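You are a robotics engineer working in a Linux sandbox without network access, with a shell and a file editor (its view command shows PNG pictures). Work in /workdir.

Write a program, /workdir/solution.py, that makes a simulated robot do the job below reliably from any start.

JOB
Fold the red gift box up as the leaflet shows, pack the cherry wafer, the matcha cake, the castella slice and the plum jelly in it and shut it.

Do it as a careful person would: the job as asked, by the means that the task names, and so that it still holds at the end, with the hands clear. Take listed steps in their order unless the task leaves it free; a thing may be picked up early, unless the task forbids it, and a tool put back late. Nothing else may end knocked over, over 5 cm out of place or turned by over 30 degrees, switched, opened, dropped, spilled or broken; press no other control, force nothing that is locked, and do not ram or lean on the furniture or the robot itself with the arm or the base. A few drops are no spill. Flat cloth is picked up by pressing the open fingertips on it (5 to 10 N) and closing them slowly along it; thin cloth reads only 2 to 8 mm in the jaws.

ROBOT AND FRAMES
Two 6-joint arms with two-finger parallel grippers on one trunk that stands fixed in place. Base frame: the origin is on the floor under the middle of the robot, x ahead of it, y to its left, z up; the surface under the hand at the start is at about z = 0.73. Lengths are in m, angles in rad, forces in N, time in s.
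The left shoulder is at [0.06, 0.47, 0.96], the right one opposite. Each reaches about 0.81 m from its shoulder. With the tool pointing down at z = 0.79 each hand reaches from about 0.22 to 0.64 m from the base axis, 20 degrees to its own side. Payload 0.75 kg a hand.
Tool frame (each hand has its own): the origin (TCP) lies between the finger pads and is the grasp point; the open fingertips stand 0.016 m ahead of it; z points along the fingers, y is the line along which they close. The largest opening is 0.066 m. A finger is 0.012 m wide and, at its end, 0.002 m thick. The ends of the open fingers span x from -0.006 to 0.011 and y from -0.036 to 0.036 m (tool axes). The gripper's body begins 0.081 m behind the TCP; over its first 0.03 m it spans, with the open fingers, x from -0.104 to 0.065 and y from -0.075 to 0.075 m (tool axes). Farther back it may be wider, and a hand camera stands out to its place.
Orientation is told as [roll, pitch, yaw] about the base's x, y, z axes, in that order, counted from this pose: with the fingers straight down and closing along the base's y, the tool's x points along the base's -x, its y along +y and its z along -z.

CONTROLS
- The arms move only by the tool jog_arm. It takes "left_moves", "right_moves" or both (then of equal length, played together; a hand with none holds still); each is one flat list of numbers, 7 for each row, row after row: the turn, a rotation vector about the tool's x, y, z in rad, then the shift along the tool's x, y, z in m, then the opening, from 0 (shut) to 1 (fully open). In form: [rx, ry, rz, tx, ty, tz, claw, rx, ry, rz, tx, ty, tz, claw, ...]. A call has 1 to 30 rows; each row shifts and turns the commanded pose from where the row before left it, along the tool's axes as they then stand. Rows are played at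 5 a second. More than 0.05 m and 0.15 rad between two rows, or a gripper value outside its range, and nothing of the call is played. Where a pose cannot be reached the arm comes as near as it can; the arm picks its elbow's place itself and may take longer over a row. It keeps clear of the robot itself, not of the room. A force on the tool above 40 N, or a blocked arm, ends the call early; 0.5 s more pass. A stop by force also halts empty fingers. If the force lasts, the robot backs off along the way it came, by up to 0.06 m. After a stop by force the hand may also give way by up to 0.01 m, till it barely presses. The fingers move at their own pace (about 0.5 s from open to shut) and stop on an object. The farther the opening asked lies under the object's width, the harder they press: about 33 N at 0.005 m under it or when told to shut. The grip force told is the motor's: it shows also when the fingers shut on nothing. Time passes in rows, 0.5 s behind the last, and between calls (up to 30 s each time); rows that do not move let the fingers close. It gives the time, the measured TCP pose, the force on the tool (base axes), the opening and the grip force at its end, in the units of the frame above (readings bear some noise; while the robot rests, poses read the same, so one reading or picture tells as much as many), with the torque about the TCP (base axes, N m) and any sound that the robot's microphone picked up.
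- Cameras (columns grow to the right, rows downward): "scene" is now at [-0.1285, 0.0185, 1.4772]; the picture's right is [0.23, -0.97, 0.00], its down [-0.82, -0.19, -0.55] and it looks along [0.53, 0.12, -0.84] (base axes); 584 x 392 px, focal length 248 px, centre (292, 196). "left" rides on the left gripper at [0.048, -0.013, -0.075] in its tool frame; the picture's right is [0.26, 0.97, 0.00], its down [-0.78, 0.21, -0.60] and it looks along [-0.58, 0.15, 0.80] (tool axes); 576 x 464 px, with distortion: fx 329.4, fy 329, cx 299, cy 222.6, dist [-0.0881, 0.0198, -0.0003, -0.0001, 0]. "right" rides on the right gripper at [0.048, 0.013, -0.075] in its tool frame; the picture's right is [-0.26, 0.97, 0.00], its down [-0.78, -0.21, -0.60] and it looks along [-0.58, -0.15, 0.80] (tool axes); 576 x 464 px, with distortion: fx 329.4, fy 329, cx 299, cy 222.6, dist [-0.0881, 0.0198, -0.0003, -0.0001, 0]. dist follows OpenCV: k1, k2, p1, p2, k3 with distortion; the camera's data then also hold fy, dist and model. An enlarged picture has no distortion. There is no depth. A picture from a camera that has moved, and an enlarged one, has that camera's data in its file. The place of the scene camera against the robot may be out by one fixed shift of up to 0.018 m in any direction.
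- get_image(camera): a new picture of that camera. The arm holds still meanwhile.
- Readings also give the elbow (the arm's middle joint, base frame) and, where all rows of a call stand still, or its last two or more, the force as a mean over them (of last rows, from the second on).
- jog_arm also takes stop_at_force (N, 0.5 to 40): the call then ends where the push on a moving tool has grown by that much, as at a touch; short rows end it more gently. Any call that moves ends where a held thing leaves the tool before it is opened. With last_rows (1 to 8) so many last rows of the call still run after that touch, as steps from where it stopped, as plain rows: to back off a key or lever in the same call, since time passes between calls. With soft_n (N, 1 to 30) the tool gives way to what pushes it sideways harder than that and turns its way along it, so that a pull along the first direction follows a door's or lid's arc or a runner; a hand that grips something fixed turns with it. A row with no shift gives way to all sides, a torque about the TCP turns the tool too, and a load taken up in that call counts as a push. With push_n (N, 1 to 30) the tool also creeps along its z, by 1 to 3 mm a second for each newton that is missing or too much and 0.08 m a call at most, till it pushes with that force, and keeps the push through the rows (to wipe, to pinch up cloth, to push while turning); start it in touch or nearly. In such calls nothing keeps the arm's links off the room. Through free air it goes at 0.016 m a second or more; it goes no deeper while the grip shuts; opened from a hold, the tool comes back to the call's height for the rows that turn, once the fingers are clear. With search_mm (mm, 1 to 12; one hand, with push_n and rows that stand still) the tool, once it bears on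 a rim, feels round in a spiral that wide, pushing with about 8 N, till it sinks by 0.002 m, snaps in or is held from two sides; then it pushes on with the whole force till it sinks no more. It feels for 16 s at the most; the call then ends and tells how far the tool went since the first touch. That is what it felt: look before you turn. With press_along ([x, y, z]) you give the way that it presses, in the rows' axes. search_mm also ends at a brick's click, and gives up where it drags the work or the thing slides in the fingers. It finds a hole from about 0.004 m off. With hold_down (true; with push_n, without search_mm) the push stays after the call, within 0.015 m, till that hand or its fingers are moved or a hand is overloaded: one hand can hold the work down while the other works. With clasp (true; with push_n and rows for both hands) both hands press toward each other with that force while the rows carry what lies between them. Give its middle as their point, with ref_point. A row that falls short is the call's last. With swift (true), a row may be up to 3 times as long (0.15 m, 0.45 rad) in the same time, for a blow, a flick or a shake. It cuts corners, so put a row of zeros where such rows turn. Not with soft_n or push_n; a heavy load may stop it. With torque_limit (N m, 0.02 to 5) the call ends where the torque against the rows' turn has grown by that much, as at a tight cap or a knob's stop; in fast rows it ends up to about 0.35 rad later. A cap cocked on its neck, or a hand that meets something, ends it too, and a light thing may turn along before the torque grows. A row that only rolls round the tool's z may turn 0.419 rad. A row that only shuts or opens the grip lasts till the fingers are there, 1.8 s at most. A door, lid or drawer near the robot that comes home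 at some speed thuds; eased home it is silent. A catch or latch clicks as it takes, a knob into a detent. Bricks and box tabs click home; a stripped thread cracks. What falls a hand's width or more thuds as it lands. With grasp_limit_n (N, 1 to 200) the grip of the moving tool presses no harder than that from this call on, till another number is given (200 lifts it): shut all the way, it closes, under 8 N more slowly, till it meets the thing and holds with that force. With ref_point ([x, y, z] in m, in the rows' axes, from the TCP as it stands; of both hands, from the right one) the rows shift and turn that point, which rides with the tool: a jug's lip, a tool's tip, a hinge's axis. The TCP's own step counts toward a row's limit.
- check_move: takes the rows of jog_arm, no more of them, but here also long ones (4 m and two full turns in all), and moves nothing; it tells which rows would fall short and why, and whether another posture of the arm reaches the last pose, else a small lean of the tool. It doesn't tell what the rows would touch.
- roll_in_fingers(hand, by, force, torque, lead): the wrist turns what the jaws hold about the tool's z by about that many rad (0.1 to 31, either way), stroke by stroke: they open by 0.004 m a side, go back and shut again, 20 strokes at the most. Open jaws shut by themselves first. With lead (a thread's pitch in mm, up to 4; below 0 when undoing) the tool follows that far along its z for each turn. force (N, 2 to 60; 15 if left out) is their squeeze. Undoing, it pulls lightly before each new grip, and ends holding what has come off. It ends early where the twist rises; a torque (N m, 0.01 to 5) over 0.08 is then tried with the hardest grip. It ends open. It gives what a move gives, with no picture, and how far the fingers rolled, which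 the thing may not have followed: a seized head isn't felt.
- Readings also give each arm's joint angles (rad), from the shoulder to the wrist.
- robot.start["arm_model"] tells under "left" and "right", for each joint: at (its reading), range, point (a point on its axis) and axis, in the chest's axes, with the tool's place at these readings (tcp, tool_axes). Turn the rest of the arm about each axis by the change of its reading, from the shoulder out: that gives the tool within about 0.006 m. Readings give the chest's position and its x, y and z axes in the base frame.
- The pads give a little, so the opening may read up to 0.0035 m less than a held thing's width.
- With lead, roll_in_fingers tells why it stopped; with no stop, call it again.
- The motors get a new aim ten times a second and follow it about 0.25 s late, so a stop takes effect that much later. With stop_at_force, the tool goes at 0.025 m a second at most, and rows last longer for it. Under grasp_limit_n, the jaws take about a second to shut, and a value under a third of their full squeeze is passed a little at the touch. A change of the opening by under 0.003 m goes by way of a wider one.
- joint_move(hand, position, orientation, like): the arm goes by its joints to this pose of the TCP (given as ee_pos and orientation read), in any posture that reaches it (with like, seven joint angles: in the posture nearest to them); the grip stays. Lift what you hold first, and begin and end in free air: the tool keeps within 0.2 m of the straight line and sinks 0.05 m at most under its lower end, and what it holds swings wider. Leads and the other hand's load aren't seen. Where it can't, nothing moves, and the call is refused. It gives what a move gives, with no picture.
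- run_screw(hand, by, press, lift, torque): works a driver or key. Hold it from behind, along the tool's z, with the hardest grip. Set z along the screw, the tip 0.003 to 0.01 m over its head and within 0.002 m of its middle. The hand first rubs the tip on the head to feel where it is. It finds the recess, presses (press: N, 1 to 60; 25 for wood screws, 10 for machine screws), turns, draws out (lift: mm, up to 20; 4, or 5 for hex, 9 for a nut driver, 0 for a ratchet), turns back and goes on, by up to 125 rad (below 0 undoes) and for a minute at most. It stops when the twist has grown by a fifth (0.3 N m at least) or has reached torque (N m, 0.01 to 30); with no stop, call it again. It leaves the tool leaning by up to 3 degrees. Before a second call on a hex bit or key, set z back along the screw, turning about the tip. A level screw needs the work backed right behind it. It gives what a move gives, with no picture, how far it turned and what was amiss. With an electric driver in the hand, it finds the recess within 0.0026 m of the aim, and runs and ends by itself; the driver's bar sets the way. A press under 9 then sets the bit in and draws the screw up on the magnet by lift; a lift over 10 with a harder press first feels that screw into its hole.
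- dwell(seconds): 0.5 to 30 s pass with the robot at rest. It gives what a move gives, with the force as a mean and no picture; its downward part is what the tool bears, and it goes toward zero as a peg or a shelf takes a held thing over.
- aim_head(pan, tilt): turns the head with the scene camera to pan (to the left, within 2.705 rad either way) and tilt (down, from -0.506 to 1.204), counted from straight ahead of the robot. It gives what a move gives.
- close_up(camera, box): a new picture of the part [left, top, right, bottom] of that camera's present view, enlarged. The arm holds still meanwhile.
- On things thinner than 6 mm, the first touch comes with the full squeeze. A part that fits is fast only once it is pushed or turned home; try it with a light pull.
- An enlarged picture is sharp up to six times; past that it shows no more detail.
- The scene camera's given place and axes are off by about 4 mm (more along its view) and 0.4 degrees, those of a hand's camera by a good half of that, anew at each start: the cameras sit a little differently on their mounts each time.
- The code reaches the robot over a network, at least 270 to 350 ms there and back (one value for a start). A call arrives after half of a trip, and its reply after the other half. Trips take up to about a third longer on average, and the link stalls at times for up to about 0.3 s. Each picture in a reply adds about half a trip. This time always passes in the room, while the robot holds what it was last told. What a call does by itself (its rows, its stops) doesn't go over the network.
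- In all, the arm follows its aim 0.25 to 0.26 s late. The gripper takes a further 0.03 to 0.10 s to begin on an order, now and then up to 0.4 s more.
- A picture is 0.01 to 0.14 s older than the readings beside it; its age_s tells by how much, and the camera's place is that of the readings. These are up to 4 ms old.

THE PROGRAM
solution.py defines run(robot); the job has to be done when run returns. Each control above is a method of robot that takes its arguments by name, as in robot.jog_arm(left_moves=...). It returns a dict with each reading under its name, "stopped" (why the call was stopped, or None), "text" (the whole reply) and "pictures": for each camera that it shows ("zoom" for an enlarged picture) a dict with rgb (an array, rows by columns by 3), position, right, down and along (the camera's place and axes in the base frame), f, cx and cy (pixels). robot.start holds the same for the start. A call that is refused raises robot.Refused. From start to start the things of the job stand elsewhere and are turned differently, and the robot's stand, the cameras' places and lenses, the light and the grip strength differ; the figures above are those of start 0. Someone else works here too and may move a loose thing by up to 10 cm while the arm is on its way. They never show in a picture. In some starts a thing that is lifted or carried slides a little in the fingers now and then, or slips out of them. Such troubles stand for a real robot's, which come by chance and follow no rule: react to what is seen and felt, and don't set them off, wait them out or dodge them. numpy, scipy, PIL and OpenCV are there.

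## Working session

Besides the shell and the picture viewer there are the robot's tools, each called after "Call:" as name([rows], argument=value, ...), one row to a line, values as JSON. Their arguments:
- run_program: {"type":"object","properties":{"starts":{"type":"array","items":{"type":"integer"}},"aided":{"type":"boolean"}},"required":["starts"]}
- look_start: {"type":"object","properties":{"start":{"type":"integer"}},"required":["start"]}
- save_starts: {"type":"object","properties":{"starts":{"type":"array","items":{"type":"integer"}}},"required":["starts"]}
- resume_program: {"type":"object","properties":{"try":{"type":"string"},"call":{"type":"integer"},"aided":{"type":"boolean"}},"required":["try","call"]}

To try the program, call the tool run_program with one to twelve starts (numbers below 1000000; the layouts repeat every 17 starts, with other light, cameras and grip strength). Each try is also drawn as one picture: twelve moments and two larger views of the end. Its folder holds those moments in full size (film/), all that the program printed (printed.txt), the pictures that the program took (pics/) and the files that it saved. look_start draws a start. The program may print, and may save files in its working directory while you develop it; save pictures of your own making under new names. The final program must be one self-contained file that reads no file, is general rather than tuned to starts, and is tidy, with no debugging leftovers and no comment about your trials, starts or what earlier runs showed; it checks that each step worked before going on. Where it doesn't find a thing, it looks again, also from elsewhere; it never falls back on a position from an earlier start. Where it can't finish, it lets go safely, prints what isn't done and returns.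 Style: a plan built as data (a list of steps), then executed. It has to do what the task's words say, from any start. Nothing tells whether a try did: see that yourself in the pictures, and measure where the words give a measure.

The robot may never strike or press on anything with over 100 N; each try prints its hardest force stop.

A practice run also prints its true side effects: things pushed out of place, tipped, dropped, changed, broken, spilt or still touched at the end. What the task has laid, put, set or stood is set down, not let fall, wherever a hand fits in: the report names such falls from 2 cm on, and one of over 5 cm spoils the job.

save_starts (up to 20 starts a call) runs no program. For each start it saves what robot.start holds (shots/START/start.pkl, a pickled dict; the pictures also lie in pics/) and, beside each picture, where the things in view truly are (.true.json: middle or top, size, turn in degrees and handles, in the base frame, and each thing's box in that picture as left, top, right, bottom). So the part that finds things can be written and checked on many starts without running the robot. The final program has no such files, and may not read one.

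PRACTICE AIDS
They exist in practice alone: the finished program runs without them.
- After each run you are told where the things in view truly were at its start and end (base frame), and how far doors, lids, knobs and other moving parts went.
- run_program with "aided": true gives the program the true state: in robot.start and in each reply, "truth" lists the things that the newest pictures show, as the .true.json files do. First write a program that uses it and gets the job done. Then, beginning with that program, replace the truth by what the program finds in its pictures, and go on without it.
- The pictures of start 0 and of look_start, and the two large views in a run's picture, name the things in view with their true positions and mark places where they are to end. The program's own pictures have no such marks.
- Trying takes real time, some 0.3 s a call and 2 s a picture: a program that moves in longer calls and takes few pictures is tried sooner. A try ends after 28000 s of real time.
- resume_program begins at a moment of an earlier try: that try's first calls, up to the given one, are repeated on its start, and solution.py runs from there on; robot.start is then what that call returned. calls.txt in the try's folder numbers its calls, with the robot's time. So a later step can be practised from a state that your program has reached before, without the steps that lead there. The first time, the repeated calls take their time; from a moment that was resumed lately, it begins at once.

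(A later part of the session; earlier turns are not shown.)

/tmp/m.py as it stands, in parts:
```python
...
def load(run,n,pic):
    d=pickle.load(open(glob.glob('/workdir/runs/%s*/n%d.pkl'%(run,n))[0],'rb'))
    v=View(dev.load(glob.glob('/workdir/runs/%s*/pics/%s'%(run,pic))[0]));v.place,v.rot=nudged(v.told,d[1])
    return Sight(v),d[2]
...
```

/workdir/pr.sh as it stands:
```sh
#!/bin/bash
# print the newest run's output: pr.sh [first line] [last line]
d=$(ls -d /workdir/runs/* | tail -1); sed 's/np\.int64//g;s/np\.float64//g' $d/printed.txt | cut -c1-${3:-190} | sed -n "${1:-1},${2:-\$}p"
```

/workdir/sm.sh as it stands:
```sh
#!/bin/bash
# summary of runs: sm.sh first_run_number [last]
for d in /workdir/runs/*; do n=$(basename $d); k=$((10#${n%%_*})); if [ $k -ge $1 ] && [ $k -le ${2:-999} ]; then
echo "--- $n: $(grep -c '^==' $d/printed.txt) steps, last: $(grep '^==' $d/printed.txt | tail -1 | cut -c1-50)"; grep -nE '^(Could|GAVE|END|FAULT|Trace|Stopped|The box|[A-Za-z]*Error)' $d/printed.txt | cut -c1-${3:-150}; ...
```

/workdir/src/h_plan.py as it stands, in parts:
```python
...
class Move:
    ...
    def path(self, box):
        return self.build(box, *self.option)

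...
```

```bash
cd /workdir; cat src/k_pack.py src/l_run.py
```

```text
from j_steps import *  # DEV
# ----------------------------------------------------------------- packing

GRIP = 12                   # N with which a sweet is held
PAD = 6 * MM                # the fingers end this high over the foot of a sweet that they hold
CARRY = 0.065               # height of a carried sweet's foot over the table
SURE = 0.6                  # score from which a sweet counts as seen
PUTS = ((0, 180), (0, -20, 20))     # the hand's turn and its lean (degrees) as it puts a sweet down


def sweet_way(foot, yaw, lean):
    """The open jaws across the width of a sweet that stands at this point."""
    across = vec(np.cos(yaw), np.sin(yaw), 0)
    along = np.cross(UP, across)
    rot = axes(along * sind(lean) - UP * cosd(lean), across)
    return Way(foot + PAD * UP + 6 * MM * sind(lean) * along, rot, JAW)


def slot(box, name):
    """Where a sweet's foot is to be in the box."""
    sweet = SWEETS[name]
    return box.point(sweet.u, 64 - sweet.length / 2 if sweet.hand == box.lid_hand else sweet.length / 2 - 59, 3)


def putting(box, name, spin, lean):
    return sweet_way(slot(box, name), box.side * box.place[2] + np.radians(spin), lean)


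class Packer(Folder):
    """The steps that put the sweets into the box."""

    def look_closely(self, name, point):
        return spot_sweet(self.close_up(point + vec((0.06, 0.06, 0.02), (-0.06, -0.06, 0))), name, point)

    def find_sweet(self, name):
        """The scene camera looks for a sweet; failing that, each hand's camera, from its rest and over the table."""
        find = best_find(self.look_closely(name, guess) for guess in sweet_guesses(self.picture("scene"), name))
        for hand, y in product(HANDS, (0.43, 0.15)):
            if find.score > SURE:
                return find
            self.hands.swing(hand, [self.rest_way(hand).but(p=vec(0.32, SIDE[hand] * y, 0.96))])
            view = self.picture(hand)
            find = best_find(spot_sweet(view, name, guess) for guess in sweet_guesses(view, name))
            self.rest(hand)
        if find.score > SURE:
            return find
        raise Trouble("the %s is not to be seen" % name)

    def packed(self, name):
        """Whether a sweet is seen at its place in the box."""
        find = self.look_closely(name, slot(self.box, name))
        print('  packed?', name, round(find.score, 2), np.round(self.box.basis.T @ (find.foot - slot(self.box, name)) * 1e3))  # DEV
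        return find.score > 0.45 and np.linalg.norm(find.foot - slot(self.box, name)) < 0.018

    def carriage(self, name, find, take, put, lean):
        """The path that takes a sweet from where it stands to its place in the box."""
        pick, place = sweet_way(find.foot, find.yaw + np.radians(take), lean), putting(self.box, name, put, lean)
        return [pick.but(CARRY * UP), pick, pick.but((TABLE + CARRY - FOOT) * UP), place.but((CARRY - CARD) * UP), place]

    def pack(self, name):
        sweet, find = SWEETS[name], self.find_sweet(name)
        hand, step = HANDS[int(find.foot[1] < 0)], 90 if sweet.width == sweet.length else 180
        arm, width = self.hands[hand], sweet.width * MM

        def cost(option):
            path = self.carriage(name, find, *option)
            spin = np.linalg.norm(turn_of(path[0].rot @ path[-1].rot.T))
            return arm.postures(*poses(path))[1].min() + abs(option[2]) / 60 + excess(spin, 0.5, 3.0)

        self.stage((Move(hand, lambda box, *option: [putting(box, name, *option)], *PUTS),))
        option = min(product(range(0, 360, step), *PUTS), key=cost)
        path = self.carriage(name, find, *option)
        self.approach(hand, path)
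        self.hands.move({hand: path[0]})
        near = spot_sweet(self.picture(hand), name, find.foot)
        print('  sweet', name, option, round(cost(option), 1), round(find.score, 2), round(near.score, 2), np.round((near.foot - find.foot) * 1e3), round(np.degrees(wrap(near.yaw - find.yaw, np.radians(step)))))  # DEV
        if near.score < SURE:
            raise Trouble("the %s is not where it was" % name)
        near = near._replace(yaw=find.yaw + wrap(near.yaw - find.yaw, np.radians(step)))
        over, pick, lifted, above, place = self.carriage(name, near, *option)
        self.hands.move({hand: [over, pick.but(0.02 * UP), pick.but(2 * MM * UP, speed=0.04)]})
        try:
            self.hands.move({hand: [arm.way.but(gap=0.0)] * 3}, grasp_limit_n=GRIP)
            self.st('grip', hand)  # DEV
            for leg in ([], [lifted.but(speed=0.08), above], [place.but(0.015 * UP, speed=0.1), place.but(speed=0.03)]):
                if leg:
                    self.hands.move({hand: [way.but(gap=0.0) for way in leg]}, carrying=True)
                    self.st('leg', hand)  # DEV
                if abs(arm.width - width) > 5 * MM:
                    raise Trouble("the %s is not in the %s hand" % (name, hand))
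        finally:
            self.set_down(hand, pick, place)

    def set_down(self, hand, *places):
        """Open the jaws; what they still hold high up is first taken to the nearest of some places."""
        arm = self.hands[hand]
        goal = min(places, key=lambda way: np.linalg.norm(way.p - arm.way.p))
        if arm.width > 0.015 and arm.way.p[2] > goal.p[2] + 0.015:
            self.hands.move({hand: [goal.but(p=vec(*goal.p[:2], arm.way.p[2]), gap=0.0), goal.but(gap=0.0, speed=0.05)]})
        free = arm.way.but(gap=min(max(arm.width, 0.02) + 0.01, JAW))
        self.hands.move({hand: [free] * 4 + [free.but(p=vec(*free.p[:2], CLEAR - 0.03), speed=0.1)]}, grasp_limit_n=200)
from k_pack import *  # DEV
# ---------------------------------------------------------------- the plan

# A step: its words, its action with its arguments, the creases that it moves, and the test that it has worked.
# A step without a test checks itself as it goes.
Step = namedtuple("Step", "words action arguments creases test")
TRIES = 5


def folding(words, action, crease, least, *arguments):
    """A step that leaves a crease resting at some least angle."""
    return Step(words, action, arguments, (crease,), lambda job: job.box.angles[crease] >= least)


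def creasing(side):
    """Laying a side over bends its ears back too."""
    ears = tuple(side.replace("side", ear) for ear in ("front ear", "back ear"))
    return folding("crease the " + side, Packer.crease_side, side, 86, side)._replace(creases=(side, *ears))


def packing(name):
    return Step("pack the " + name, Packer.pack, (name,), (), lambda job: job.packed(name))


def lid_test(wall, total):
    return lambda job: (job.box.angles["back wall"] >= wall
                        and job.box.angles["back wall"] + job.box.angles["lid"] >= total)


PLAN = [
    folding("loosen the near side", Packer.heave, "near side", 14),
    folding("stand the near side up", Packer.fold_near_side, "near side", 45),
    folding("stand the far side up", Packer.fold_far_side, "far side", 45),
    creasing("near side"),
    creasing("far side"),
    *(folding("fold the %s in" % ear, Packer.fold_ear, ear, 72, ear)
      for ear in ("near front ear", "far front ear", "near back ear", "far back ear")),
    folding("stand the front wall up", Packer.raise_front, "front wall", 40),
    Step("roll the inner wall over", Packer.roll_front, (), (), None),
    Step("press its tabs home", Packer.click_tabs, (), (), None),
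    *(step for wing in ("near wing", "far wing") for step in (
        folding("stand the %s up" % wing, Packer.fold_lid_panel, wing, 45, wing),
        folding("crease the " + wing, Packer.crease_wing, wing, 92, wing))),
    folding("stand the flap up", Packer.fold_lid_panel, "flap", 40, "flap"),
    *map(packing, SWEETS),
    Step("raise the back wall", Packer.raise_lid, (), ("back wall", "lid"), lid_test(25, 35)),
    Step("shut the lid", Packer.shut_lid, (), ("back wall", "lid"), lid_test(80, 173)),
]


class Job(Packer):
    """Carries the plan out, looking after each step whether it has worked."""

    def begin(self):
        x, y, yaw = self.calibrate()
        side = 1 if np.cos(yaw) > 0 else -1
        self.box = Box(side, (x, side * y, side * wrap(yaw, np.pi)))

    def attempt(self, step):
        """Do a step once; gives what went wrong, if anything did."""
        trouble = None
        try:
            step.action(self, *step.arguments)
            self.rest(*HANDS)
        except (Trouble, self.robot.Refused) as error:
            trouble = str(error)
            self.retreat()
        if self.box:
            self.locate(step.creases)
        if step.test:
            return None if step.test(self) else trouble or "the pictures don't show it done"
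        return trouble

    def perform(self, step):
        for _ in range(TRIES):
            self.st('== ' + step.words)  # DEV
            trouble = self.attempt(step)
            if not trouble:
                return
            print("Could not yet %s: %s." % (step.words, trouble))
        raise Trouble(trouble)


def run(robot):
    job, plan = Job(robot), [Step("find the box", Job.begin, (), (), None)] + PLAN
    for k, step in enumerate(plan):
        try:
            job.perform(step)
        except (Trouble, robot.Refused) as trouble:
            job.retreat()
            print("Stopped: %s. Not done: %s." % (trouble, "; ".join(rest.words for rest in plan[k:])))
            return
    print("The box is folded, packed and shut.")
```

```bash
cd /workdir; cat src/c_vision.py; cat /tmp/v.py /tmp/v2.py; cat dev.py
```

```text
from b_arm import *  # DEV
# ----------------------------------------------------------------- cameras

class View:
    """A picture with its camera."""

    def __init__(self, picture):
        self.rgb = np.asarray(picture["rgb"])
        self.place = np.array(picture["position"], float)
        self.rot = Rotation.from_matrix(np.stack([picture[k] for k in ("right", "down", "along")], 1)).as_matrix()
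        self.focal = vec(picture["f"], picture.get("fy", picture["f"]))
        self.centre = vec(picture["cx"], picture["cy"])
        self.dist = np.array(picture.get("dist", np.zeros(5)), float)
        self.told = (self.place, self.rot)
        self.size = vec(self.rgb.shape[1], self.rgb.shape[0])
        self.hidden = np.zeros(self.rgb.shape[:2], bool)
        rgb = cv2.GaussianBlur(self.rgb.astype(np.float32), (0, 0), 0.7)
        self.red = rgb[..., 0] - rgb[..., 1:].max(2)
        self.smooth = rgb

    def project(self, points, pose=None):
        place, rot = pose or (self.place, self.rot)
        local = (np.asarray(points) - place) @ rot
        flat = local[..., :2] / np.maximum(local[..., 2:], 1e-3)
        r2 = np.minimum((flat ** 2).sum(-1, keepdims=True), 3.0)
        return self.centre + self.focal * flat * (1 + self.dist[0] * r2 + self.dist[1] * r2 ** 2)

    def rays(self, pixels):
        bent = (np.asarray(pixels, float) - self.centre) / self.focal
        flat = bent
        for _ in range(8):
            r2 = (flat ** 2).sum(-1, keepdims=True)
            flat = bent / (1 + self.dist[0] * r2 + self.dist[1] * r2 ** 2)
        return np.concatenate([flat, np.ones_like(flat[..., :1])], -1) @ self.rot.T

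    def on_level(self, pixels, z):
        rays = self.rays(pixels)
        return self.place + rays * (z - self.place[2]) / rays[..., 2:]

    def sample(self, image, pixels, outside=np.nan):
        return map_coordinates(image, [pixels[..., 1] - 0.5, pixels[..., 0] - 0.5], order=1, cval=outside)

    def shows(self, pixels):
        inside = ((pixels > 2) & (pixels < self.size - 2)).all(-1)
        at = np.clip(pixels, 0, self.size - 1).astype(int)
        return inside & ~self.hidden[at[..., 1], at[..., 0]]

    def card(self):
        """Mask of what has the card's red."""
        r, g, b = np.moveaxis(self.smooth, 2, 0)
        return (self.red > np.maximum(0.27 * r, 11)) & (g - b < 0.3 * (r - b))


def nudged(pose, change):
    return pose[0] + change[:3], turn(change[3:]) @ pose[1]


def find_edges(view, pixels, normals, reach):
    """Along each outward normal, where red ends: the pixel, and whether there is such an edge."""
    steps = np.arange(-reach - 2, reach + 2.1, 0.5)
    profile = view.sample(view.red, pixels[:, None] + steps[:, None] * normals[:, None])
    drop, steps = np.nan_to_num(profile[:, :-4] - profile[:, 4:]), steps[2:-2]
    best, each = np.argmax(drop * (1 - 0.3 * np.abs(steps) / reach), 1), np.arange(len(pixels))
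    near = np.clip(best[:, None] + np.arange(-3, 4), 0, len(steps) - 1)
    weight = np.maximum(drop[each[:, None], near], 0) ** 2 + 1e-9
    found = pixels + normals * ((weight * steps[near]).sum(1) / weight.sum(1))[:, None]
    return found, (drop[each, best] > 22) & view.shows(found)


# --------------------------------------------------------------- the blank

# Half of the flat blank's outline and one of its slots, in mm: u across, v from the floor's middle to the lid.
OUTLINE = np.array([
    (70.8, 323.3), (82.4, 283.7), (87.9, 283.8), (88, 276.7), (127.3, 261.1), (127.3, 180.3), (118.7, 163.3),
    (108.6, 148.7), (99.6, 140.4), (93.4, 137.4), (87.9, 136.7), (87.9, 130.8), (91.7, 130.8), (91.7, 81),
    (95.1, 79), (95.1, 134.1), (127.9, 134.1), (138, 113.9), (138, 79), (139.9, 79), (139.9, -79), (138, -79),
    (138, -118.5), (128.1, -138.6), (95.2, -138.6), (95.2, -79), (92.5, -81), (93.4, -130), (89.3, -130),
    (86.3, -183.2), (68, -183.2), (66, -186.3), (34, -186.3), (32, -183.2)]) * MM
SLOT = np.array([(32.1, -72.9), (68.9, -72.9), (68.9, -77.5), (32.1, -77.5)]) * MM
BLANK = np.vstack([OUTLINE, OUTLINE[::-1] * (-1, 1)])


def along_edges(rings, pitch=5 * MM):
    """Points along closed polygons, with the outward normal at each."""
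    points, normals = [], []
    for ring in rings:
        for a, b in zip(ring, np.roll(ring, -1, 0)):
            n = int(np.linalg.norm(b - a) / pitch + 0.1)
            d = unit(b - a)
            points += [a + (b - a) * (k + 0.5) / n for k in range(n)]
            normals += [(-d[1], d[0])] * n
    return np.array(points), np.array(normals)


RIM, RIM_OUT = along_edges([BLANK, SLOT[::-1], SLOT * (-1, 1)])


def laid(place, flat, z=TABLE + CARD):
    """Points of the flat blank lying at place = (x, y, yaw)."""
    c, s = np.cos(place[2]), np.sin(place[2])
    return np.stack([place[0] + c * flat[..., 0] - s * flat[..., 1],
                     place[1] + s * flat[..., 0] + c * flat[..., 1], z + 0 * flat[..., 0]], -1)


def match_blank(view, pose, place, reach):
    """Match the blank's rim to edges in the picture: the rim points, their pixels, normals, and the count in view."""
    pixels = view.project(laid(place, RIM), pose)
    tangent = view.project(laid(place, RIM + RIM_OUT[:, ::-1] * (MM, -MM)), pose) - pixels
    outward = view.project(laid(place, RIM + RIM_OUT * MM), pose) - pixels
    normals = tangent[:, ::-1] * (-1, 1) / (np.linalg.norm(tangent, axis=1, keepdims=True) + 1e-9)
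    normals *= np.sign((normals * outward).sum(1, keepdims=True))
    found, good = find_edges(view, pixels, normals, reach)
    rays = laid(place, RIM) - pose[0]
    ahead = rays @ pose[1][:, 2] > 0.6 * np.linalg.norm(rays, axis=1)
    good &= ahead
    return RIM[good], found[good], normals[good], (view.shows(pixels) & ahead).sum()


def fit_blank(view, model, x, spread, reaches):
    """Fit x, for which model(x) gives the camera's pose and the blank's place, to the blank's rim.

    Gives x, its information matrix, the number of rim points that agree, and their share of those in view."""
    first = np.array(x, float)
    for reach in reaches:
        rim, found, normals, seen = match_blank(view, *model(x), reach)
        if len(rim) < 12:
            return first, np.zeros((len(first),) * 2), 0, 0.0

        def gaps(x):
            pose, place = model(x)
            return ((view.project(laid(place, rim), pose) - found) * normals).sum(1)

        for _ in range(3):
            weight = 1 / np.hypot(max(0.4, reach / 5), gaps(x))
            x, info = solve(lambda x: np.r_[weight * gaps(x), (x - first) / spread], x, 1e-5, 1)
    agree = (np.abs(gaps(x)) < 1.0).sum()
    return x, info, agree, agree / max(seen, 1)


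def rough_blank(view):
    """Place of the flat blank, from the overlap of its shape with the red on the table."""
    cell = 4 * MM
    xs, ys = np.arange(0.05, 0.95, cell), np.arange(-0.65, 0.65, cell)
    grid = np.stack([*np.meshgrid(xs, ys), np.full((len(ys), len(xs)), TABLE + CARD)], -1)
    red = view.sample(view.card().astype(np.float32), view.project(grid), 0.0)
    half, best = 85, (0.0, None)
    red = cv2.copyMakeBorder(red, half, half, half, half, cv2.BORDER_CONSTANT)
    for yaw in np.radians(np.arange(0, 360, 3)):
        shape = np.zeros((2 * half + 1,) * 2, np.float32)
        cv2.fillPoly(shape, [np.round(laid((0, 0, yaw), BLANK)[:, :2] / cell + half).astype(np.int32)], 1.0)
        shape = (2 * shape - cv2.dilate(shape, np.ones((9, 9)))) / shape.sum()
        _, score, _, at = cv2.minMaxLoc(cv2.matchTemplate(red, shape, cv2.TM_CCORR))
        if score > best[0]:
            best = (score, vec(xs[at[0]], ys[at[1]], yaw))
    return best[1] if best[0] > 0.6 else None


# --------------------------------------------------------------- the table

class Room:
    """What is free on the table, from a scene picture and the outlines of the card that lies there."""

    CELL = 5 * MM
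    CORNER = vec(0.1, -0.75)
    LOW = 0.03                      # height of the trays with the sweets on them

    def __init__(self, view, outlines):
        xs, ys = (low + self.CELL * np.arange(n) for low, n in zip(self.CORNER, (160, 300)))
        x, y = np.meshgrid(xs, ys, indexing="ij")
        pixels = view.project(np.stack([x, y, np.full(x.shape, TABLE)], -1))
        rgb = np.stack([view.sample(view.smooth[..., k], pixels, 0.0) for k in range(3)], -1)
        card = (view.sample(view.card().astype(np.float32), pixels, 0.0) * (x < 0.62) > 0.5).astype(np.uint8)
        for outline in outlines:
            seen = view.on_level(view.project(outline), TABLE)[:, :2]
            cv2.fillPoly(card, [np.round((seen - self.CORNER) / self.CELL).astype(np.int32)[:, ::-1]], 1)
        card = cv2.dilate(card, np.ones((5, 5))) > 0
        around = (cv2.dilate(card.astype(np.uint8), np.ones((15, 15))) > 0) & ~card
        light = rgb.sum(-1)
        hue = (rgb[..., 1] - rgb[..., ::2].mean(-1)) / (light + 1)
        bare = np.abs(hue / np.median(hue[around]) - 1) < 0.5
        bare &= (light > 0.5 * np.median(light[around])) & (light < 1.35 * np.median(light[around]))
        rows = (bare | card)[:, np.abs(ys) < 0.25].mean(1) > 0.6
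        self.front = xs[np.argmax(rows & np.roll(rows, -8))]
        things = cv2.morphologyEx((~bare & ~card & (x > self.front + 0.01)).astype(np.uint8), cv2.MORPH_OPEN,
                                  np.ones((3, 3)))
        self.to_any, self.to_tall = (self.CELL * cv2.distanceTransform(1 - mask, cv2.DIST_L2, 5)
                                     for mask in (things, things * (x > 0.62)))

    def gap(self, points, radius=0.0):
        """How far balls at these points stay from the things on the table."""
        cells = np.clip((points[..., :2] - self.CORNER) / self.CELL + 0.5, 0, np.subtract(self.to_any.shape, 1))
        at = tuple(np.moveaxis(cells.astype(int), -1, 0))
        over = np.maximum(points[..., 2] - TABLE - self.LOW, 0)
        return np.minimum(np.hypot(self.to_any[at], over), self.to_tall[at]) - radius


# -------------------------------------------------------------- the sweets

# Width and length (mm); hues (degrees) and saturations of the wrapper; the side of the box that it goes to, and its u.
Sweet = namedtuple("Sweet", "width length hues saturations hand u")
Find = namedtuple("Find", "score foot yaw")
SWEETS = {
    "cherry wafer": Sweet(52, 52, (-60, 12), (0.0, 0.48), "left", -35),
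    "matcha cake": Sweet(40, 60, (72, 122), (0.3, 1.0), "right", -35),
    "castella slice": Sweet(38, 62, (38, 70), (0.12, 1.0), "left", 36),
    "plum jelly": Sweet(46, 46, (245, 302), (0.15, 1.0), "right", 36),
}
FOOT = TABLE + 4 * MM       # height of a tray's bottom
TALL = 19 * MM              # height of a sweet


def sweet_mask(view, name):
    """Mask of what has a sweet's colour; a pale one may look white in bright light."""
    hue, saturation, light = np.moveaxis(cv2.cvtColor(view.smooth / 255, cv2.COLOR_RGB2HSV), 2, 0)
    (first, last), (pale, deep) = SWEETS[name].hues, SWEETS[name].saturations
    mask = ((hue - first) % 360 < last - first) & (saturation > pale) & (saturation < deep)
    mask &= light > np.where(saturation > 0.28, 0.24, 0.7)
    return mask | (pale == 0) & (saturation < 0.1) & (light > 0.9)


def from_above(view, name, xs, ys):
    """A sweet's mask on a grid at the height of its top."""
    x, y = np.meshgrid(xs, ys)
    pixels = view.project(np.stack([x, y, np.full(x.shape, FOOT + TALL)], -1))
    return view.sample(sweet_mask(view, name).astype(np.float32), pixels, 0.0)


def sweet_guesses(view, name):
    """Points on the table where a picture shows a blob of a sweet's colour and size."""
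    xs, ys = np.arange(0.18, 0.74, 4 * MM), np.arange(-0.74, 0.74, 4 * MM)
    seen = from_above(view, name, xs, ys)
    blob = cv2.blur(seen, (9, 9)) - 1.5 * cv2.blur(seen, (29, 29))
    peaks = np.argwhere((blob >= cv2.dilate(blob, np.ones((15, 15)))) & (blob > 0.2))
    return [vec(xs[column], ys[row], FOOT) for row, column in sorted(peaks, key=lambda at: -blob[tuple(at)])[:3]]


def spot_sweet(view, name, near):
    """How well a picture shows a sweet within 45 mm of a point (1 at best), and the sweet's foot and turn."""
    offsets, top = np.arange(-100, 101) * MM, vec(near[0], near[1], FOOT + TALL)
    seen = cv2.morphologyEx(from_above(view, name, top[0] + offsets, top[1] + offsets), cv2.MORPH_CLOSE,
                            np.ones((7, 7)))

    def match(yaw):
        corners = laid((0, 0, yaw), vec((1, 1), (1, -1), (-1, -1), (-1, 1)) * SWEETS[name][:2] * MM / 2, 0.0)
        corners = np.vstack([corners, view.on_level(view.project(top + corners - TALL * UP), top[2]) - top])
        hull = cv2.convexHull(np.round((corners[:, :2] / MM + 55) * 16).astype(np.int32))
        shape = cv2.fillConvexPoly(np.zeros((111, 111), np.float32), hull, 1.0, 8, 4)
        shape = (2 * shape - cv2.dilate(shape, np.ones((17, 17)))) / shape.sum()
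        _, score, _, at = cv2.minMaxLoc(cv2.matchTemplate(seen, shape, cv2.TM_CCORR))
        return Find(score, top + (vec(*at, 0) - (45, 45, 0)) * MM - TALL * UP, yaw)

    rough = best_find(map(match, np.radians(np.arange(0, 180, 6))))
    return best_find(map(match, rough.yaw + np.radians(np.arange(-4, 5))))


def best_find(finds):
    return max(finds, key=lambda find: find.score, default=Find(0.0, None, None))
import sys,time;sys.path.insert(0,'/workdir')
from exp import *
import dev
from PIL import Image
def loadv(p):
    pic,err,old,true,names=pickle.load(open(p,'rb'))[:5]
    v=View(pic);v.place,v.rot=nudged(v.told,err)
    return v,Box(old.side,old.place,old.angles),Box(true.side,true.place,true.angles)
def overlay(S,b):
    d=S.draw(b);e=(d!=np.roll(d,1,0))|(d!=np.roll(d,1,1));im=S.view.rgb.copy();im[e]=(0,255,255);return im
def kinds(S):
    pal=np.array([(40+9*k,0,0) for k in range(SHADES)]+[(0,120,0),(255,255,150),(80,80,120)],np.uint8);return pal[S.kinds]
def short(n): return ''.join(w[0] for w in n.split()) if ' ' in n else n
if __name__=='__main__':
    ims=[]
    for p in sorted(glob.glob('/workdir/runs/*/v*.pkl')):
        v,old,true=loadv(p);S=Sight(v);t=time.time()
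        scanned=[n for n in PANELS if abs(old.angles[n]-true.angles[n])>3]
        locked=true.angles['inner wall']>60
        loose=[n for n in PANELS if n in scanned or (abs(old.angles[n])>2.5 and not(locked and n.split()[-1]!='wing' and n not in('flap','lid','back wall')))]
        b=S.search(old,12);t1=time.time();b=S.fit(b,loose,scanned)
        print(p[14:],np.round((b.place-true.place)*(1e3,1e3,57.3),1),'mis %.3f'%S.misfit(b),' '.join('%s%s %.0f%+.0f'%('*'*(n in scanned),short(n),true.angles[n],b.angles[n]-true.angles[n]) for n in loose),'%.1f %.1f'%(t1-t,time.time()-t1))
        Image.fromarray(np.hstack([overlay(S,b),kinds(S)])).save('/tmp/o_%s_%s.png'%(p[14:17],p.split('/')[-1][:-4]))
import sys;sys.path.insert(0,'/workdir');sys.path.insert(0,'/tmp')
from v import *
last=None;n=0;t0=time.time()
for p in sorted(sum((glob.glob('/workdir/runs/'+g) for g in sys.argv[1:]),[]),key=lambda p:(p.split('/')[3],int(p.split('/v')[1][:-4]))):
    k=int(p.split('/v')[1][:-4]);skip=last==k-2;last=k
    v,old,true=loadv(p);scanned,loose=pickle.load(open(p,'rb'))[4:6]
    if skip or true.angles['inner wall']>30: continue
    if 0: continue
    S=Sight(v);pr={n:(0 if abs(a)<10 else -32 if a<0 else min((21,55,64,88),key=lambda b:abs(a-b))) for n,a in true.angles.items()}
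    loose=list(PANELS)[1:];n+=1
    b=S.fit(S.search(Box(old.side,old.place,pr),12),loose,scanned)
    e={short(n):'%.0f%+.0f'%(true.angles[n],b.angles[n]-true.angles[n]) for n in loose if abs(b.angles[n]-true.angles[n])>(3 if n in scanned else 6) and true.angles[n]!=old.angles[n]+1e9}
    d=(b.place-true.place)*(1e3,1e3,57.3)
    if e or abs(d).max()>2 or S.misfit(b)>0.008: print(p[14:],np.round(d,1),'mis %.3f'%S.misfit(b),e)
    Image.fromarray(np.hstack([overlay(S,b),v.rgb])).save('/tmp/o_%s_%s.png'%(p.split('/')[3],p.split('/')[-1][:-4]))
print(n,(time.time()-t0)/n)
import json,numpy as np,cv2
from PIL import Image
def load(path):
    c=json.load(open(path.replace('.png','.json')))
    c={k:(np.array(v) if isinstance(v,list) else v) for k,v in c.items()}
    c['rgb']=np.array(Image.open(path).convert('RGB'))
    return c
def proj(c,X):
    d=np.asarray(X)-c['position']
    z=d@c['along'];x=d@c['right']/z;y=d@c['down']/z
    if 'dist' in c:
        k1,k2,p1,p2,k3=c['dist'];r2=x*x+y*y;s=1+k1*r2+k2*r2*r2+k3*r2**3
        x,y=x*s+2*p1*x*y+p2*(r2+2*x*x),y*s+p1*(r2+2*y*y)+2*p2*x*y
    return np.stack([c['cx']+c['f']*x,c['cy']+c.get('fy',c['f'])*y],-1)
def rect(c,o,yaw,ur,vr,z,s=3):
    v=np.arange(vr[1],vr[0],-1/s)/1000;u=np.arange(ur[1],ur[0],-1/s)/1000
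    V,U=np.meshgrid(v,u)
    X=np.stack([o[0]+U*np.cos(yaw)-V*np.sin(yaw),o[1]+U*np.sin(yaw)+V*np.cos(yaw),0*U+z],-1)
    p=(proj(c,X)-0.5).astype(np.float32)
    return cv2.remap(c['rgb'],p[...,0],p[...,1],cv2.INTER_CUBIC)
def sheet(paths,out,cols=3,scale=1.0):
    ims=[Image.open(p).convert('RGB') if isinstance(p,str) else Image.fromarray(p) for p in paths]
    ims=[i.resize((int(i.width*scale),int(i.height*scale)),Image.LANCZOS) for i in ims]
    w=max(i.width for i in ims);h=max(i.height for i in ims)
    cols=min(cols,len(ims))
    W=Image.new('RGB',(w*cols,h*((len(ims)+cols-1)//cols)))
    for j,i in enumerate(ims): W.paste(i,((j%cols)*w,(j//cols)*h))
    W.save(out)
if __name__=='__main__':
    import sys
    sheet(sys.argv[3:],'/workdir/pics/s.png',int(sys.argv[1]),float(sys.argv[2]))
```

```bash
cd /workdir; sed -i 's/printed.txt/log.txt/g' sm.sh pr.sh; ls runs | tail -30 | tr '\n' ' '; echo; for s in 0 7 13; do echo "--- $s"; grep -n -A14 '== roll' runs/071_start$s/printed.txt | cut -c1-230 | head -24; done
```

```text
047_start6 048_start6 049_start6 050_start6 051_start6 052_start6 053_start6 054_start6 055_start6 056_start6 057_start6 058_start6 059_start6 060_start6 061_start6 062_start6 063_start6 064_start6 065_start6 066_start6 067_start6 068_start6 069_start6 070_start1 071_start0 071_start1 071_start13 071_start3 071_start7 071_start9 
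--- 0
116:== roll the inner wall over 957 #366  box [0.344, -0.002, 0.731] -1 tilt 0; inner wall 8.1; wall top 2.6; front wall 45.6   
117-  staged 0.0 [(0, 1, -15), (0, 70, 36, 0)]
118-squeezed 984 #373  r lag [ 5.3 -0.7  4.2] w8.2 box [0.344, -0.001, 0.731] 0 tilt 0; inner wall 113.7; front wall 90.3; wall top 66.3; Rfront ear 89.8; Lback ear 85.7; Lfront ear 89.8; Lside 88.2; Rside 88.5   
119-LOC [343.  -2.  -2.] mis 0.017 err [0.8 0.1 0. ] fw 52+38 wt 36+50 iw 66+28
120-LOC [343.  -1.  -2.] mis 0.015 err [0.8 0.8 0. ] fw 52+38 wt 36+50 iw 66+28 *ns 81+0 *nbe 85+0 *fs 91+0 *fbe 86+0
121-LOC [343.  -1.  -2.] mis 0.015 err [0.8 0.8 0. ] fw 52+38 wt 36+50 iw 66+28 *ns 81+0 *nbe 85+0 *fs 91+0 *fbe 86+0
122-== press its tabs home 999 #385  box [0.342, -0.003, 0.731] -2 tilt 0; wall top 35.9; inner wall 65.5; front wall 51.7   
123-  staged 0.0 [(0, 90)]
124-pressed 1018 #389  r lag [ 1.3  0.1 -2.8] w40.3 box [0.341, -0.004, 0.731] -2 tilt 0; inner wall 83.4; wall top 41; front wall 45.5; Rfront ear 87.4; Lfront ear 87.9; Lside 90.5   
125-LOC [342.  -3.  -2.] mis 0.016 err [ 0.3  0.2 -0. ] fw 45+45 wt 36+50 iw 66+28 ns 90-2
126-LOC [341.  -4.  -2.] mis 0.018 err [-0.9 -0.6 -0.2] fw 45+45 wt 36+50 iw 66+28 *ns 90+0 *nbe 84+0 *fs 91+0 *fbe 85+0
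127-LOC [341.  -4.  -2.] mis 0.016 err [-0.9 -0.1 -0.2] fw 45+45 wt 36+50 iw 66+28 *ns 90+0 *nbe 85+0 *fs 91+0 *fbe 85+0
128-== stand the near wing up 1025 #397  box [0.341, -0.005, 0.731] -2 tilt 0; wall top 35.8; inner wall 65.5; front wall 45.2   
129-  place 39.4 -> 0.2 [  0.44   -0.    -10.001]
130-  slide ('far side', -40, -1, -30, 'right') 0.0
--- 7
130:== roll the inner wall over 1020 #390  box [0.347, 0.047, 0.731] 175 tilt 0; inner wall 7.2; wall top 1.7; lid -1.6; front wall 48.8   
131-  staged 0.0 [(0, 1, -15), (0, 70, 36, 0)]
132-squeezed 1048 #397  l lag [ 3.  -1.5 -0.8] w8.0 box [0.348, 0.047, 0.731] 175 tilt 0; front wall 90.5; inner wall 120; wall top 59.5; Lfront ear 89.9; Rfront ear 90; Rside 87.8; Lside 90.9   
133-LOC [346. -46.   3.] mis 0.019 err [ 0.1  0.3 -0.4] fw 52+38 wt 30+56 iw 69+25 ns 86-16
134-LOC [346. -46.   3.] mis 0.019 err [ 0.1  0.3 -0.4] fw 52+38 wt 30+56 iw 69+25 *ns 85+0 *nbe 86+0 *fs 92+0 *fbe 86+0
135-LOC [346. -46.   3.] mis 0.019 err [ 0.3  0.3 -0.3] fw 52+38 wt 30+56 iw 69+25 *ns 85+0 *nbe 86+0 *fs 92+0 *fbe 86+0
136-== press its tabs home 1064 #409  box [0.345, 0.048, 0.731] 176 tilt 0; wall top 29.8; inner wall 69.2; front wall 51.7; Rfront ear 86.2   
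137-  staged 0.0 [(0, 90)]
138-pressed 1083 #413  l lag [-1.1  2.3 -1.5] w39.5 box [0.345, 0.048, 0.731] 176 tilt 0; inner wall 90; wall top 34.7; front wall 45; Lfront ear 88.6; Rside 90.7; Rback ear 85.9; back wall 1.6   
139-LOC [345. -46.   3.] mis 0.013 err [ 0.2  1.4 -0.2] fw 45+45 wt 30+56 iw 69+25 ns 91-21
140-== stand the near wing up 1090 #417  box [0.344, 0.049, 0.731] 177 tilt 0; wall top 29.8; inner wall 69.2; front wall 45.2; Rfront ear 87.6   
141-  staged 46.8 [('far side', 40, -1, -30), (20, 1, 40)]
142-FAULT row 5 (row 5: the arm would meet the robot's body; short by 0.008 m and 0.122 rad)
143-LOC [346. -45.   3.] mis 0.016 err [ 0.7  1.  -0.1] fw 45+45 wt 30+56 iw 69+25 ns 91-21 *nw 1+22
144-LOC [346. -45.   3.] mis 0.017 err [ 0.1  1.  -0.3] fw 45+45 wt 30+56 iw 69+25 *ns 90+0 *nbe 87+0 *nw 1+25 *fs 92+0 *fbe 87+0
--- 13
107:== roll the inner wall over 889 #340  box [0.347, 0.059, 0.732] 176 tilt 0; inner wall 7.7; front wall 47.1   
108-  staged 0.0 [(0, 1, -15), (0, 70, 36, 0)]
109-FAULT stopped in row 4 (left hand): the held thing left the tool; the commanded pose is now the measured one
110-squeezed 916 #348  l lag [ 7.1  0.5 10.8] w8.2 box [0.349, 0.057, 0.731] 175 tilt 0; inner wall 121.2; front wall 90.6; wall top 58.1; Lfront ear 90; Rfront ear 90; Rside 87.7   
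111-LOC [351. -59.   4.] mis 0.018 err [ 0.9 -0.7  0.3] fw 52+38 wt 29+57 iw 69+25 ns 88-19
112-LOC [350. -59.   4.] mis 0.018 err [ 0.2 -0.7  0.1] fw 52+38 wt 29+57 iw 69+25 *ns 87+0 *nbe 83+0 *fs 90+0 *fbe 85+0
113-LOC [350. -59.   4.] mis 0.018 err [ 0.2 -0.7  0.1] fw 52+38 wt 29+57 iw 69+25 *ns 87+0 *nbe 83+0 *fs 90+0 *fbe 85+0
114-== press its tabs home 932 #360  box [0.348, 0.057, 0.731] 176 tilt 0; wall top 28.6; inner wall 69.4; front wall 51.8; Rfront ear 86.7; Lfront ear 87.3   
115-  staged 0.0 [(0, 90)]
116-pressed 950 #364  l lag [-0.7 -0.3 -1.1] w39.8 box [0.345, 0.061, 0.732] 176 tilt 0; inner wall 91.4; wall top 33.8; front wall 42.6; Lfront ear 87.4; Rfront ear 87.3; Rside 90.6; Lback ear 86.4; Rback ear 85.6   
117-LOC [347. -63.   4.] mis 0.011 err [ 0.6 -0.1  0. ] fw 44+46 wt 28+58 iw 69+25 ns 91-23
118-== stand the near wing up 957 #368  box [0.345, 0.062, 0.732] 176 tilt 0; wall top 28.5; inner wall 69.4; front wall 44.1; Rfront ear 87.3; Lfront ear 87.3   
119-  place 48.0 -> 0.2 [  0.42   -0.04  -15.001]
120-  slide ('far side', -40, -1, -15, 'left') 0.0
121-LOC [423. -42. -15.] mis 0.019 err [-0.3 -0.5 -0.1] fw 44+46 wt 28+58 iw 69+25 ns 91-22
```

```bash
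cd /workdir; grep -l 'squeez\|click' runs/*/printed.txt | tr '\n' ' '; echo; grep -h 'click' runs/0[456]*/printed.txt | cut -c1-220 | head -20
```

```text
runs/040_start6/printed.txt runs/061_start6/printed.txt runs/071_start0/printed.txt runs/071_start13/printed.txt runs/071_start7/printed.txt 
[ 4.1 -2.2 51.4] 30.3 0.1 box [0.379, 0.039, 0.731] -19 tilt 0; wall top 81; inner wall 98.1; front wall 89.5; Lfront ear 89.6; Rfront ear 89.6 ['heard: click, click']
```

```bash
cd /workdir; for r in 037 038 039 040 041 061; do echo "--- $r"; cut -c1-210 runs/${r}_start6/printed.txt | grep -E 'wall top|inner' | tail -14; done; python3 - <<'E'
import json
T=json.load(open('/workdir/start0/pics/000_scene.true.json')) if __import__('os').path.exists('/workdir/start0/pics/000_scene.true.json') else None
import glob
f=glob.glob('/workdir/shots/6/pics/*scene.true.json')[0]
T=json.load(open(f))
for t in (T if isinstance(T,list) else T.get('things')):
    if 'wall' in t['name'] or 'top' in t['name']: print(t)
E
```

```text
--- 037
--- 038
--- 039
scoop 408.5 #150  r lag [-1.4 -0.8 -3.5] w1.6 box [0.358, 0.019, 0.733] 5 tilt 1; Rback ear 86.7; inner wall 19.8; wall top 11.4; Rside 76.2; front wall 16.3; Rfront ear 85.4; Lfront ear 85.1; Rlid wing 1.1; Lb
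front 417.4 #152  r lag [ 0.7 -5.1 -1.4] w1.6 box [0.36, 0.022, 0.733] 5 tilt 1; Rback ear 86.6; inner wall 5.9; wall top 0.7; Rside 76.5; Rfront ear 88.5; front wall 86.3; Lfront ear 88.4; Rlid wing 1.1; Lback
LOC  [ 3.9  0.3 -0. ] [0.365 0.022 5.044] box [0.36, 0.022, 0.733] 5 tilt 1; Rback ear 86.6; inner wall 5.8; wall top 0.7; Rside 76.5; Rfront ear 88.6; front wall 86.3; Lfront ear 88.4; Rlid wing 1.1; Lback ear
LOC  [-1.9 -2.6  0. ] [0.363 0.019 5.079] box [0.358, 0.019, 0.732] 5 tilt 0; Llid wing 1.1; Rlid wing 1.1; inner wall 7.4; wall top 0.8; Lback ear 87.7
front 435.8 #161  box [0.358, 0.019, 0.732] 5 tilt 0; Llid wing 1.1; Rlid wing 1.1; inner wall 7.4; wall top 0.8; Lback ear 87.7   
--- 040
behind 447.4 #165  r lag [-1.   0.3  0.4] w0.2 box [0.357, 0.02, 0.731] 5 tilt 0; inner wall 7.1; wall top 0.6; Lback ear 87.7; Rback ear 86.7; front wall 47.5; Rfront ear 85.5; Lfront ear 85.3; Llid wing 1.1; 
LOC  [-1.   1.   0.1] [0.362 0.02  5.131] box [0.357, 0.02, 0.733] 5 tilt 1; back wall 1.2; wall top 11.3; inner wall 16.9; front wall 105.3; Lback ear 87.6; Rback ear 86.6; Rfront ear 148.2; Lfront ear 146.1; 
LOC  [-0.   0.4 -0.1] [0.362 0.021 5.053] box [0.357, 0.02, 0.731] 5 tilt 0; wall top 51.6; inner wall 19.1; front wall 112.3; Lback ear 87.6; Rback ear 86.6; Rfront ear 154.8; Lfront ear 154.8; Rside 58.4
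LOC  [ 0.  -0.2  0. ] [0.362 0.021 5.096] box [0.357, 0.02, 0.731] 5 tilt 0; wall top 118.4; inner wall 17.2; front wall 91.4; Lback ear 87.6; Rback ear 86.6; Rfront ear 165.8; Lfront ear 165.8; Rside 59.2
squeezed 468.2 #181  r lag [1.1 4.  9.8] w14.4 box [0.357, 0.02, 0.731] 5 tilt 0; wall top 141.4; front wall 89.1; inner wall 5; Lback ear 87.6; Rback ear 86.6; Rfront ear 164.7; Lfront ear 164.8; Rside 59.4   
done 482.0 #186  box [0.357, 0.02, 0.732] 5 tilt 0; Llid wing 1.1; Rlid wing 1; Lback ear 87.6; Rback ear 86.6; wall top 139.4   
LOC  [0.2 0.1 0.2] [0.362 0.021 5.282] box [0.357, 0.02, 0.732] 5 tilt 0; Llid wing 1.1; Rlid wing 1; Lback ear 87.6; Rback ear 86.6; wall top 139.4
--- 041
--- 061
[14.5 -1.2 16.5] 25.4 2.4 box [0.379, 0.039, 0.731] -19 tilt 0; inner wall 56.9; front wall 90.2; wall top 97.6; Rfront ear 89.7; Lfront ear 89.7 []
[14.6 -1.1 12.1] 26.9 3.7 box [0.379, 0.039, 0.731] -19 tilt 0; inner wall 59.4; front wall 90.1; wall top 97.4; Rfront ear 89.7; Lfront ear 89.7 []
[ 7.1 -0.9 13.8] 9.2 30.2 box [0.379, 0.039, 0.731] -19 tilt 0; front wall 90; inner wall 110.8; wall top 69.3; Rfront ear 89.6; Lfront ear 89.6 []
[ 6.1 -0.9 13.3] 8.4 27.2 box [0.379, 0.039, 0.731] -19 tilt 0; inner wall 102.5; front wall 89.8; wall top 77.9; Rfront ear 89.6; Lfront ear 89.6 []
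[ 6.2 -0.9 13.3] 8.4 26.9 box [0.379, 0.039, 0.731] -19 tilt 0; inner wall 102.4; front wall 89.8; wall top 78; Rfront ear 89.6; Lfront ear 89.6 []
[ 7.   0.9 14.9] 11.1 0.2 box [0.379, 0.039, 0.731] -19 tilt 0; inner wall 100.7; front wall 89.5; wall top 78.3; Rfront ear 89.6; Lfront ear 89.6 []
free 743.1 #269  box [0.379, 0.039, 0.731] -19 tilt 0; wall top 78.6; inner wall 100.4; front wall 89.5; Rfront ear 89.6; Lfront ear 89.6   
[ 4.  -2.1 52.1] 30.3 0.0 box [0.379, 0.039, 0.731] -19 tilt 0; wall top 78.9; inner wall 100.1; front wall 89.5; Lfront ear 89.6; Rfront ear 89.6 []
[ 4.1 -2.2 51.4] 30.3 0.1 box [0.379, 0.039, 0.731] -19 tilt 0; wall top 81; inner wall 98.1; front wall 89.5; Lfront ear 89.6; Rfront ear 89.6 ['heard: click, click']
[ 4.6 -2.3 51.4] 30.3 0.0 box [0.379, 0.039, 0.731] -19 tilt 0; wall top 81.3; inner wall 97.8; front wall 90.2; Lfront ear 89.8; Rfront ear 89.8 []
[ 4.  -2.3 51.4] 30.2 0.1 box [0.379, 0.039, 0.731] -19 tilt 0; wall top 81.6; inner wall 97.5; front wall 89.5; Lfront ear 89.6; Rfront ear 89.6 []
[ 3.9 -2.3 51.4] 30.2 0.1 box [0.379, 0.039, 0.731] -19 tilt 0; wall top 81.6; inner wall 97.5; front wall 89.5; Lfront ear 89.6; Rfront ear 89.6 []
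LOC  [4.9 1.5 0.2] [  0.384   0.039 -18.441] {'front wall': 89.5, 'wall top': 81.6, 'inner wall': 97.4, 'near front ear': 89.6, 'far front ear': 89.6}
{'name': 'red gift box front wall', 'centre': [0.464, -0.121, 0.731], 'moves': 'turns', 'axis': [-1.0, -0.09, 0.0], 'pivot': [0.462, -0.097, 0.731], 'now': -0.0, 'shut_open': [90.0, 0.0], 'box': [304, 158, 331, 204]}
{'name': 'red gift box wall top', 'centre': [0.466, -0.148, 0.731], 'moves': 'turns', 'axis': [-1.0, -0.09, 0.0], 'pivot': [0.466, -0.145, 0.731], 'now': -0.0, 'shut_open': [90.0, 0.0], 'box': [318, 159, 332, 201]}
{'name': 'red gift box inner wall', 'centre': [0.469, -0.175, 0.731], 'handles': [[0.47, -0.191, 0.731]], 'moves': 'turns', 'axis': [-1.0, -0.09, 0.0], 'pivot': [0.467, -0.151, 0.731], 'now': 0.0, 'shut_open': [90.0, 0.0], 'box': [320, 158, 346, 201]}
{'name': 'red gift box back wall', 'centre': [0.444, 0.09, 0.731], 'moves': 'turns', 'axis': [1.0, 0.09, 0.0], 'pivot': [0.446, 0.066, 0.731], 'now': -0.0, 'shut_open': [90.0, 0.0], 'box': [241, 166, 261, 214]}
```

```bash
cd /workdir; for r in 057 058 059 060 061; do echo "--- $r"; cut -c1-170 runs/${r}_start6/printed.txt | grep -E 'wall top|inner' | sed 's/box \[[^]]*\] -*[0-9]* tilt [0-9]*;//; s/[RL]front ear [0-9.]*;*//g' | head -32; done
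```

```text
--- 057
[ 6.5  4.8 26. ] 12.6 2.5  wall top 54.2; inner wall 116.8; front wall 89.9; Lside 87.8; Rside 87.8 
[  1.1 -66.9  82.3] 13.0 3.3  wall top 53.7; inner wall 116.8; front wall 89.9; Lside 87.8; Rside 87.8 
[  2.7 -68.3  68. ] 13.0 3.0  wall top 53.7; inner wall 116.8; front wall 89.9; Lside 87.8; Rside 87.7 
[  7.1 -68.3  59.3] 13.0 3.0  wall top 53.7; inner wall 116.8; front wall 89.9; Lside 87.8; Rside 87.7 
[ 11.7 -69.1  52.4] 13.0 3.4  wall top 53.8; inner wall 116.8; front wall 89.9; Lside 87.7; Rside 87.7 
[ 20.2 -72.5  38.4] 12.7 3.0  wall top 54.8; inner wall 116; front wall 89.9; Lside 87.7; Rside 87.7 
[ 6.8  4.9 26.1] 8.2 15.7  wall top 58.8; inner wall 120.5; front wall 90.5; Lside 87.9; Rside 87.9 
[  5.  -71.9 104.6] 8.2 16.2  wall top 59.1; inner wall 120.3; front wall 90.5; Lside 87.9; Rside 87.9 
[ 8.   4.5 26.1] 34.8 0.0  inner wall 99.7; wall top 44.1; front wall 86.9; Rside 87.6; Lside 87.6 
open 776.5 #293  r lag [4.5 4.8 4.1] w34.8  inner wall 99.7; wall top 44.1; front wall 86.9; Rside 87.6; Lside 87.6   
--- 058
    [-2.1 -1.3 -3.2] 0.0  wall top 2.8; front wall 56.8; Lside 82.4 
    [-0.3 -0.7 -4.2] 0.0  inner wall 8.6; wall top 3.5; front wall 73; Lside 82.2 
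    [-2.  -0.5 -3.3] 0.0  inner wall 9.6; wall top 4.6; front wall 88.6;   Lside 81.8 
    [ 1.2 -0.1  0.8] 19.9  inner wall 19.4; wall top 13.5; front wall 91.2;   Lside 80.9 
    [3.6 0.3 4.6] 50.1  wall top 19.5; inner wall 23.5; front wall 92.5;   Lside 80.8 
    [6.7 0.7 7. ] 60.5  wall top 35.4; inner wall 24.3; front wall 91.9;   Lside 80.7 
    [6.8 0.9 8.7] 60.6  wall top 44.9; inner wall 35.5; front wall 91.4;   Lside 81.2 
    [3.4 1.4 8.3] 53.1  wall top 44.9; inner wall 56.1; front wall 91.1;   
    [3.8 1.7 5.8] 34.8  wall top 45.6; inner wall 78.2; front wall 90.8;   Rside 84.4 
    [2.7 1.8 8.7] 26.4  wall top 41.8; inner wall 99.1; front wall 90.6;   Rside 85.2 
    [ 2.3  2.1 11.6] 19.0  wall top 45.2; inner wall 110.1; front wall 89.1;   Lside 86.1; Rside 86.2 
    [ 0.9  2.1 11.1] 9.0  wall top 52.7; inner wall 123.4; front wall 90.6;   Lside 87.3; Rside 87.3 
rolled 747.7 #281  r lag [ 2.1  0.4 10.6] w7.6  wall top 57.4; inner wall 121.6; front wall 90.6;   Lside 
LOC  [-0.3  0.1 -0.3] [ 0.362  0.022 -9.414] {'front wall': 52.0, 'wall top': 29.5, 'inner wall': 68.9, 'near side': 81.1, 'far side': 84.3}
--- 059
scoop 689.7 #247  r lag [-2.7 -1.4 -3.2] w2.1  inner wall 21.2; wall top 12; Lside 90.2; front wall 13.7   
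front 698.6 #249  r lag [ 1.5 -2.3 -2.6] w2.0  inner wall 7; wall top 2.1;  front wall 84;    
LOC  [ 2.8 -1.8  0.1] [  0.379   0.037 -18.638] {'front wall': 46.2, 'wall top': 1.8, 'inner wall': 8.2, 'near side': 90.0, 'near front ear': 86.9, 'far side': 89.4, 'far
    [-1.  -1.7 -3.1] 0.0  inner wall 9.4; front wall 57.9 
    [-1.7 -1.1 -3.6] 0.0  inner wall 9.4; front wall 73.5;   
    [-3.6 -1.1 -4.3] 0.0  inner wall 10.5; wall top 4.2; front wall 90.4;   
    [-1.1 -0.7 -2.2] 20.1  inner wall 24.3; wall top 20.5; front wall 90.6;   
    [ 2.5 -0.4  4.1] 45.7  inner wall 25.2; wall top 35.9; front wall 90.5;   
    [ 3.7 -0.5  4.3] 52.0  inner wall 25; wall top 53.2; front wall 90.5;   
    [ 3.6 -0.2  2.9] 52.0  wall top 73.1; inner wall 25; front wall 89;   
    [ 2.8 -0.2  2.4] 46.3  wall top 91.7; inner wall 24.6; front wall 86.4;   
    [0.3 0.2 5.4] 31.2  wall top 98.2; inner wall 29.8; front wall 90.5;   
    [ 1.3  0.5 10.9] 23.6  wall top 98; inner wall 41.4; front wall 90.5;   
    [ 2.1  0.8 13.4] 17.4  wall top 97.9; inner wall 56.4; front wall 90.5;   
    [ 3.7  1.  12.2] 15.6  wall top 96.5; inner wall 60.6; front wall 90.1;   
rolled 750.5 #275  r lag [ 0.9  3.5 12.2] w15.3  wall top 96.6; inner wall 60.8; front wall 89.9;     
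LOC  [ 2.9 -1.3  0.2] [  0.382   0.036 -18.454] {'front wall': 52.0, 'wall top': 55.9, 'inner wall': 33.1}
--- 060
    [ 3.  -0.2  4.3] 46.1 0.3  wall top 90; inner wall 24.4; front wall 84.7 
    [ 2.  -0.1  5.5] 32.5 1.6  wall top 97.6; inner wall 27.5; front wall 89.4 
    [ 3.4 -0.1  5. ] 25.1 6.0  wall top 98.1; inner wall 36.4; front wall 90.5 
    [2.9 0.2 4. ] 33.3 1.2  wall top 97.5; inner wall 30.9; front wall 90.5 
    [3.3 0.1 5.3] 34.3 3.5  inner wall 35.2; wall top 98; front wall 90.5 
    [4.7 0.6 4.4] 19.7 5.3  wall top 97.6; inner wall 58.8; front wall 90.3 
    [ 3.5 -0.5  3.8] 24.8 1.6  wall top 97.2; inner wall 52.1; front wall 90 
    [ 3.6 -0.8  2.9] 24.9 2.1  inner wall 57.6; front wall 90; wall top 97.6 
    [ 7.3 -0.8  5.2] 16.1 32.0  inner wall 87.5; front wall 88.7; wall top 79.8 
    [ 6.9 -0.7  5.3] 15.0 29.1  inner wall 91.5; front wall 88.8; wall top 77.3 
    [ 6.3 -0.8  4.9] 14.7 17.3  inner wall 93.5; front wall 88.9; wall top 76.1 
    [ 3.9 -0.   4.1] 8.5 28.8  inner wall 109.9; front wall 90; wall top 70.1 
    [ 4.2 -0.1  4.2] 11.4 0.2  inner wall 108.6; front wall 89.8; wall top 69.7 
rolled 750.2 #275  r lag [-0.3  4.7  4.4] w11.4  inner wall 108.5; front wall 89.8; wall top 69.7   
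LOC  [4.9 2.7 0.2] [  0.384   0.04  -18.454] {'front wall': 89.7, 'wall top': 69.8, 'inner wall': 108.0}
--- 061
[14.5 -1.2 16.5] 25.4 2.4  inner wall 56.9; front wall 90.2; wall top 97.6;   []
[14.6 -1.1 12.1] 26.9 3.7  inner wall 59.4; front wall 90.1; wall top 97.4;   []
[ 7.1 -0.9 13.8] 9.2 30.2  front wall 90; inner wall 110.8; wall top 69.3;   []
[ 6.1 -0.9 13.3] 8.4 27.2  inner wall 102.5; front wall 89.8; wall top 77.9;   []
[ 6.2 -0.9 13.3] 8.4 26.9  inner wall 102.4; front wall 89.8; wall top 78;   []
[ 7.   0.9 14.9] 11.1 0.2  inner wall 100.7; front wall 89.5; wall top 78.3;   []
free 743.1 #269   wall top 78.6; inner wall 100.4; front wall 89.5;     
[ 4.  -2.1 52.1] 30.3 0.0  wall top 78.9; inner wall 100.1; front wall 89.5;   []
[ 4.1 -2.2 51.4] 30.3 0.1  wall top 81; inner wall 98.1; front wall 89.5;   ['heard: click, click']
[ 4.6 -2.3 51.4] 30.3 0.0  wall top 81.3; inner wall 97.8; front wall 90.2;   []
[ 4.  -2.3 51.4] 30.2 0.1  wall top 81.6; inner wall 97.5; front wall 89.5;   []
[ 3.9 -2.3 51.4] 30.2 0.1  wall top 81.6; inner wall 97.5; front wall 89.5;   []
LOC  [4.9 1.5 0.2] [  0.384   0.039 -18.441] {'front wall': 89.5, 'wall top': 81.6, 'inner wall': 97.4, 'near front ear': 89.6, 'far front ear': 89.6}
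```

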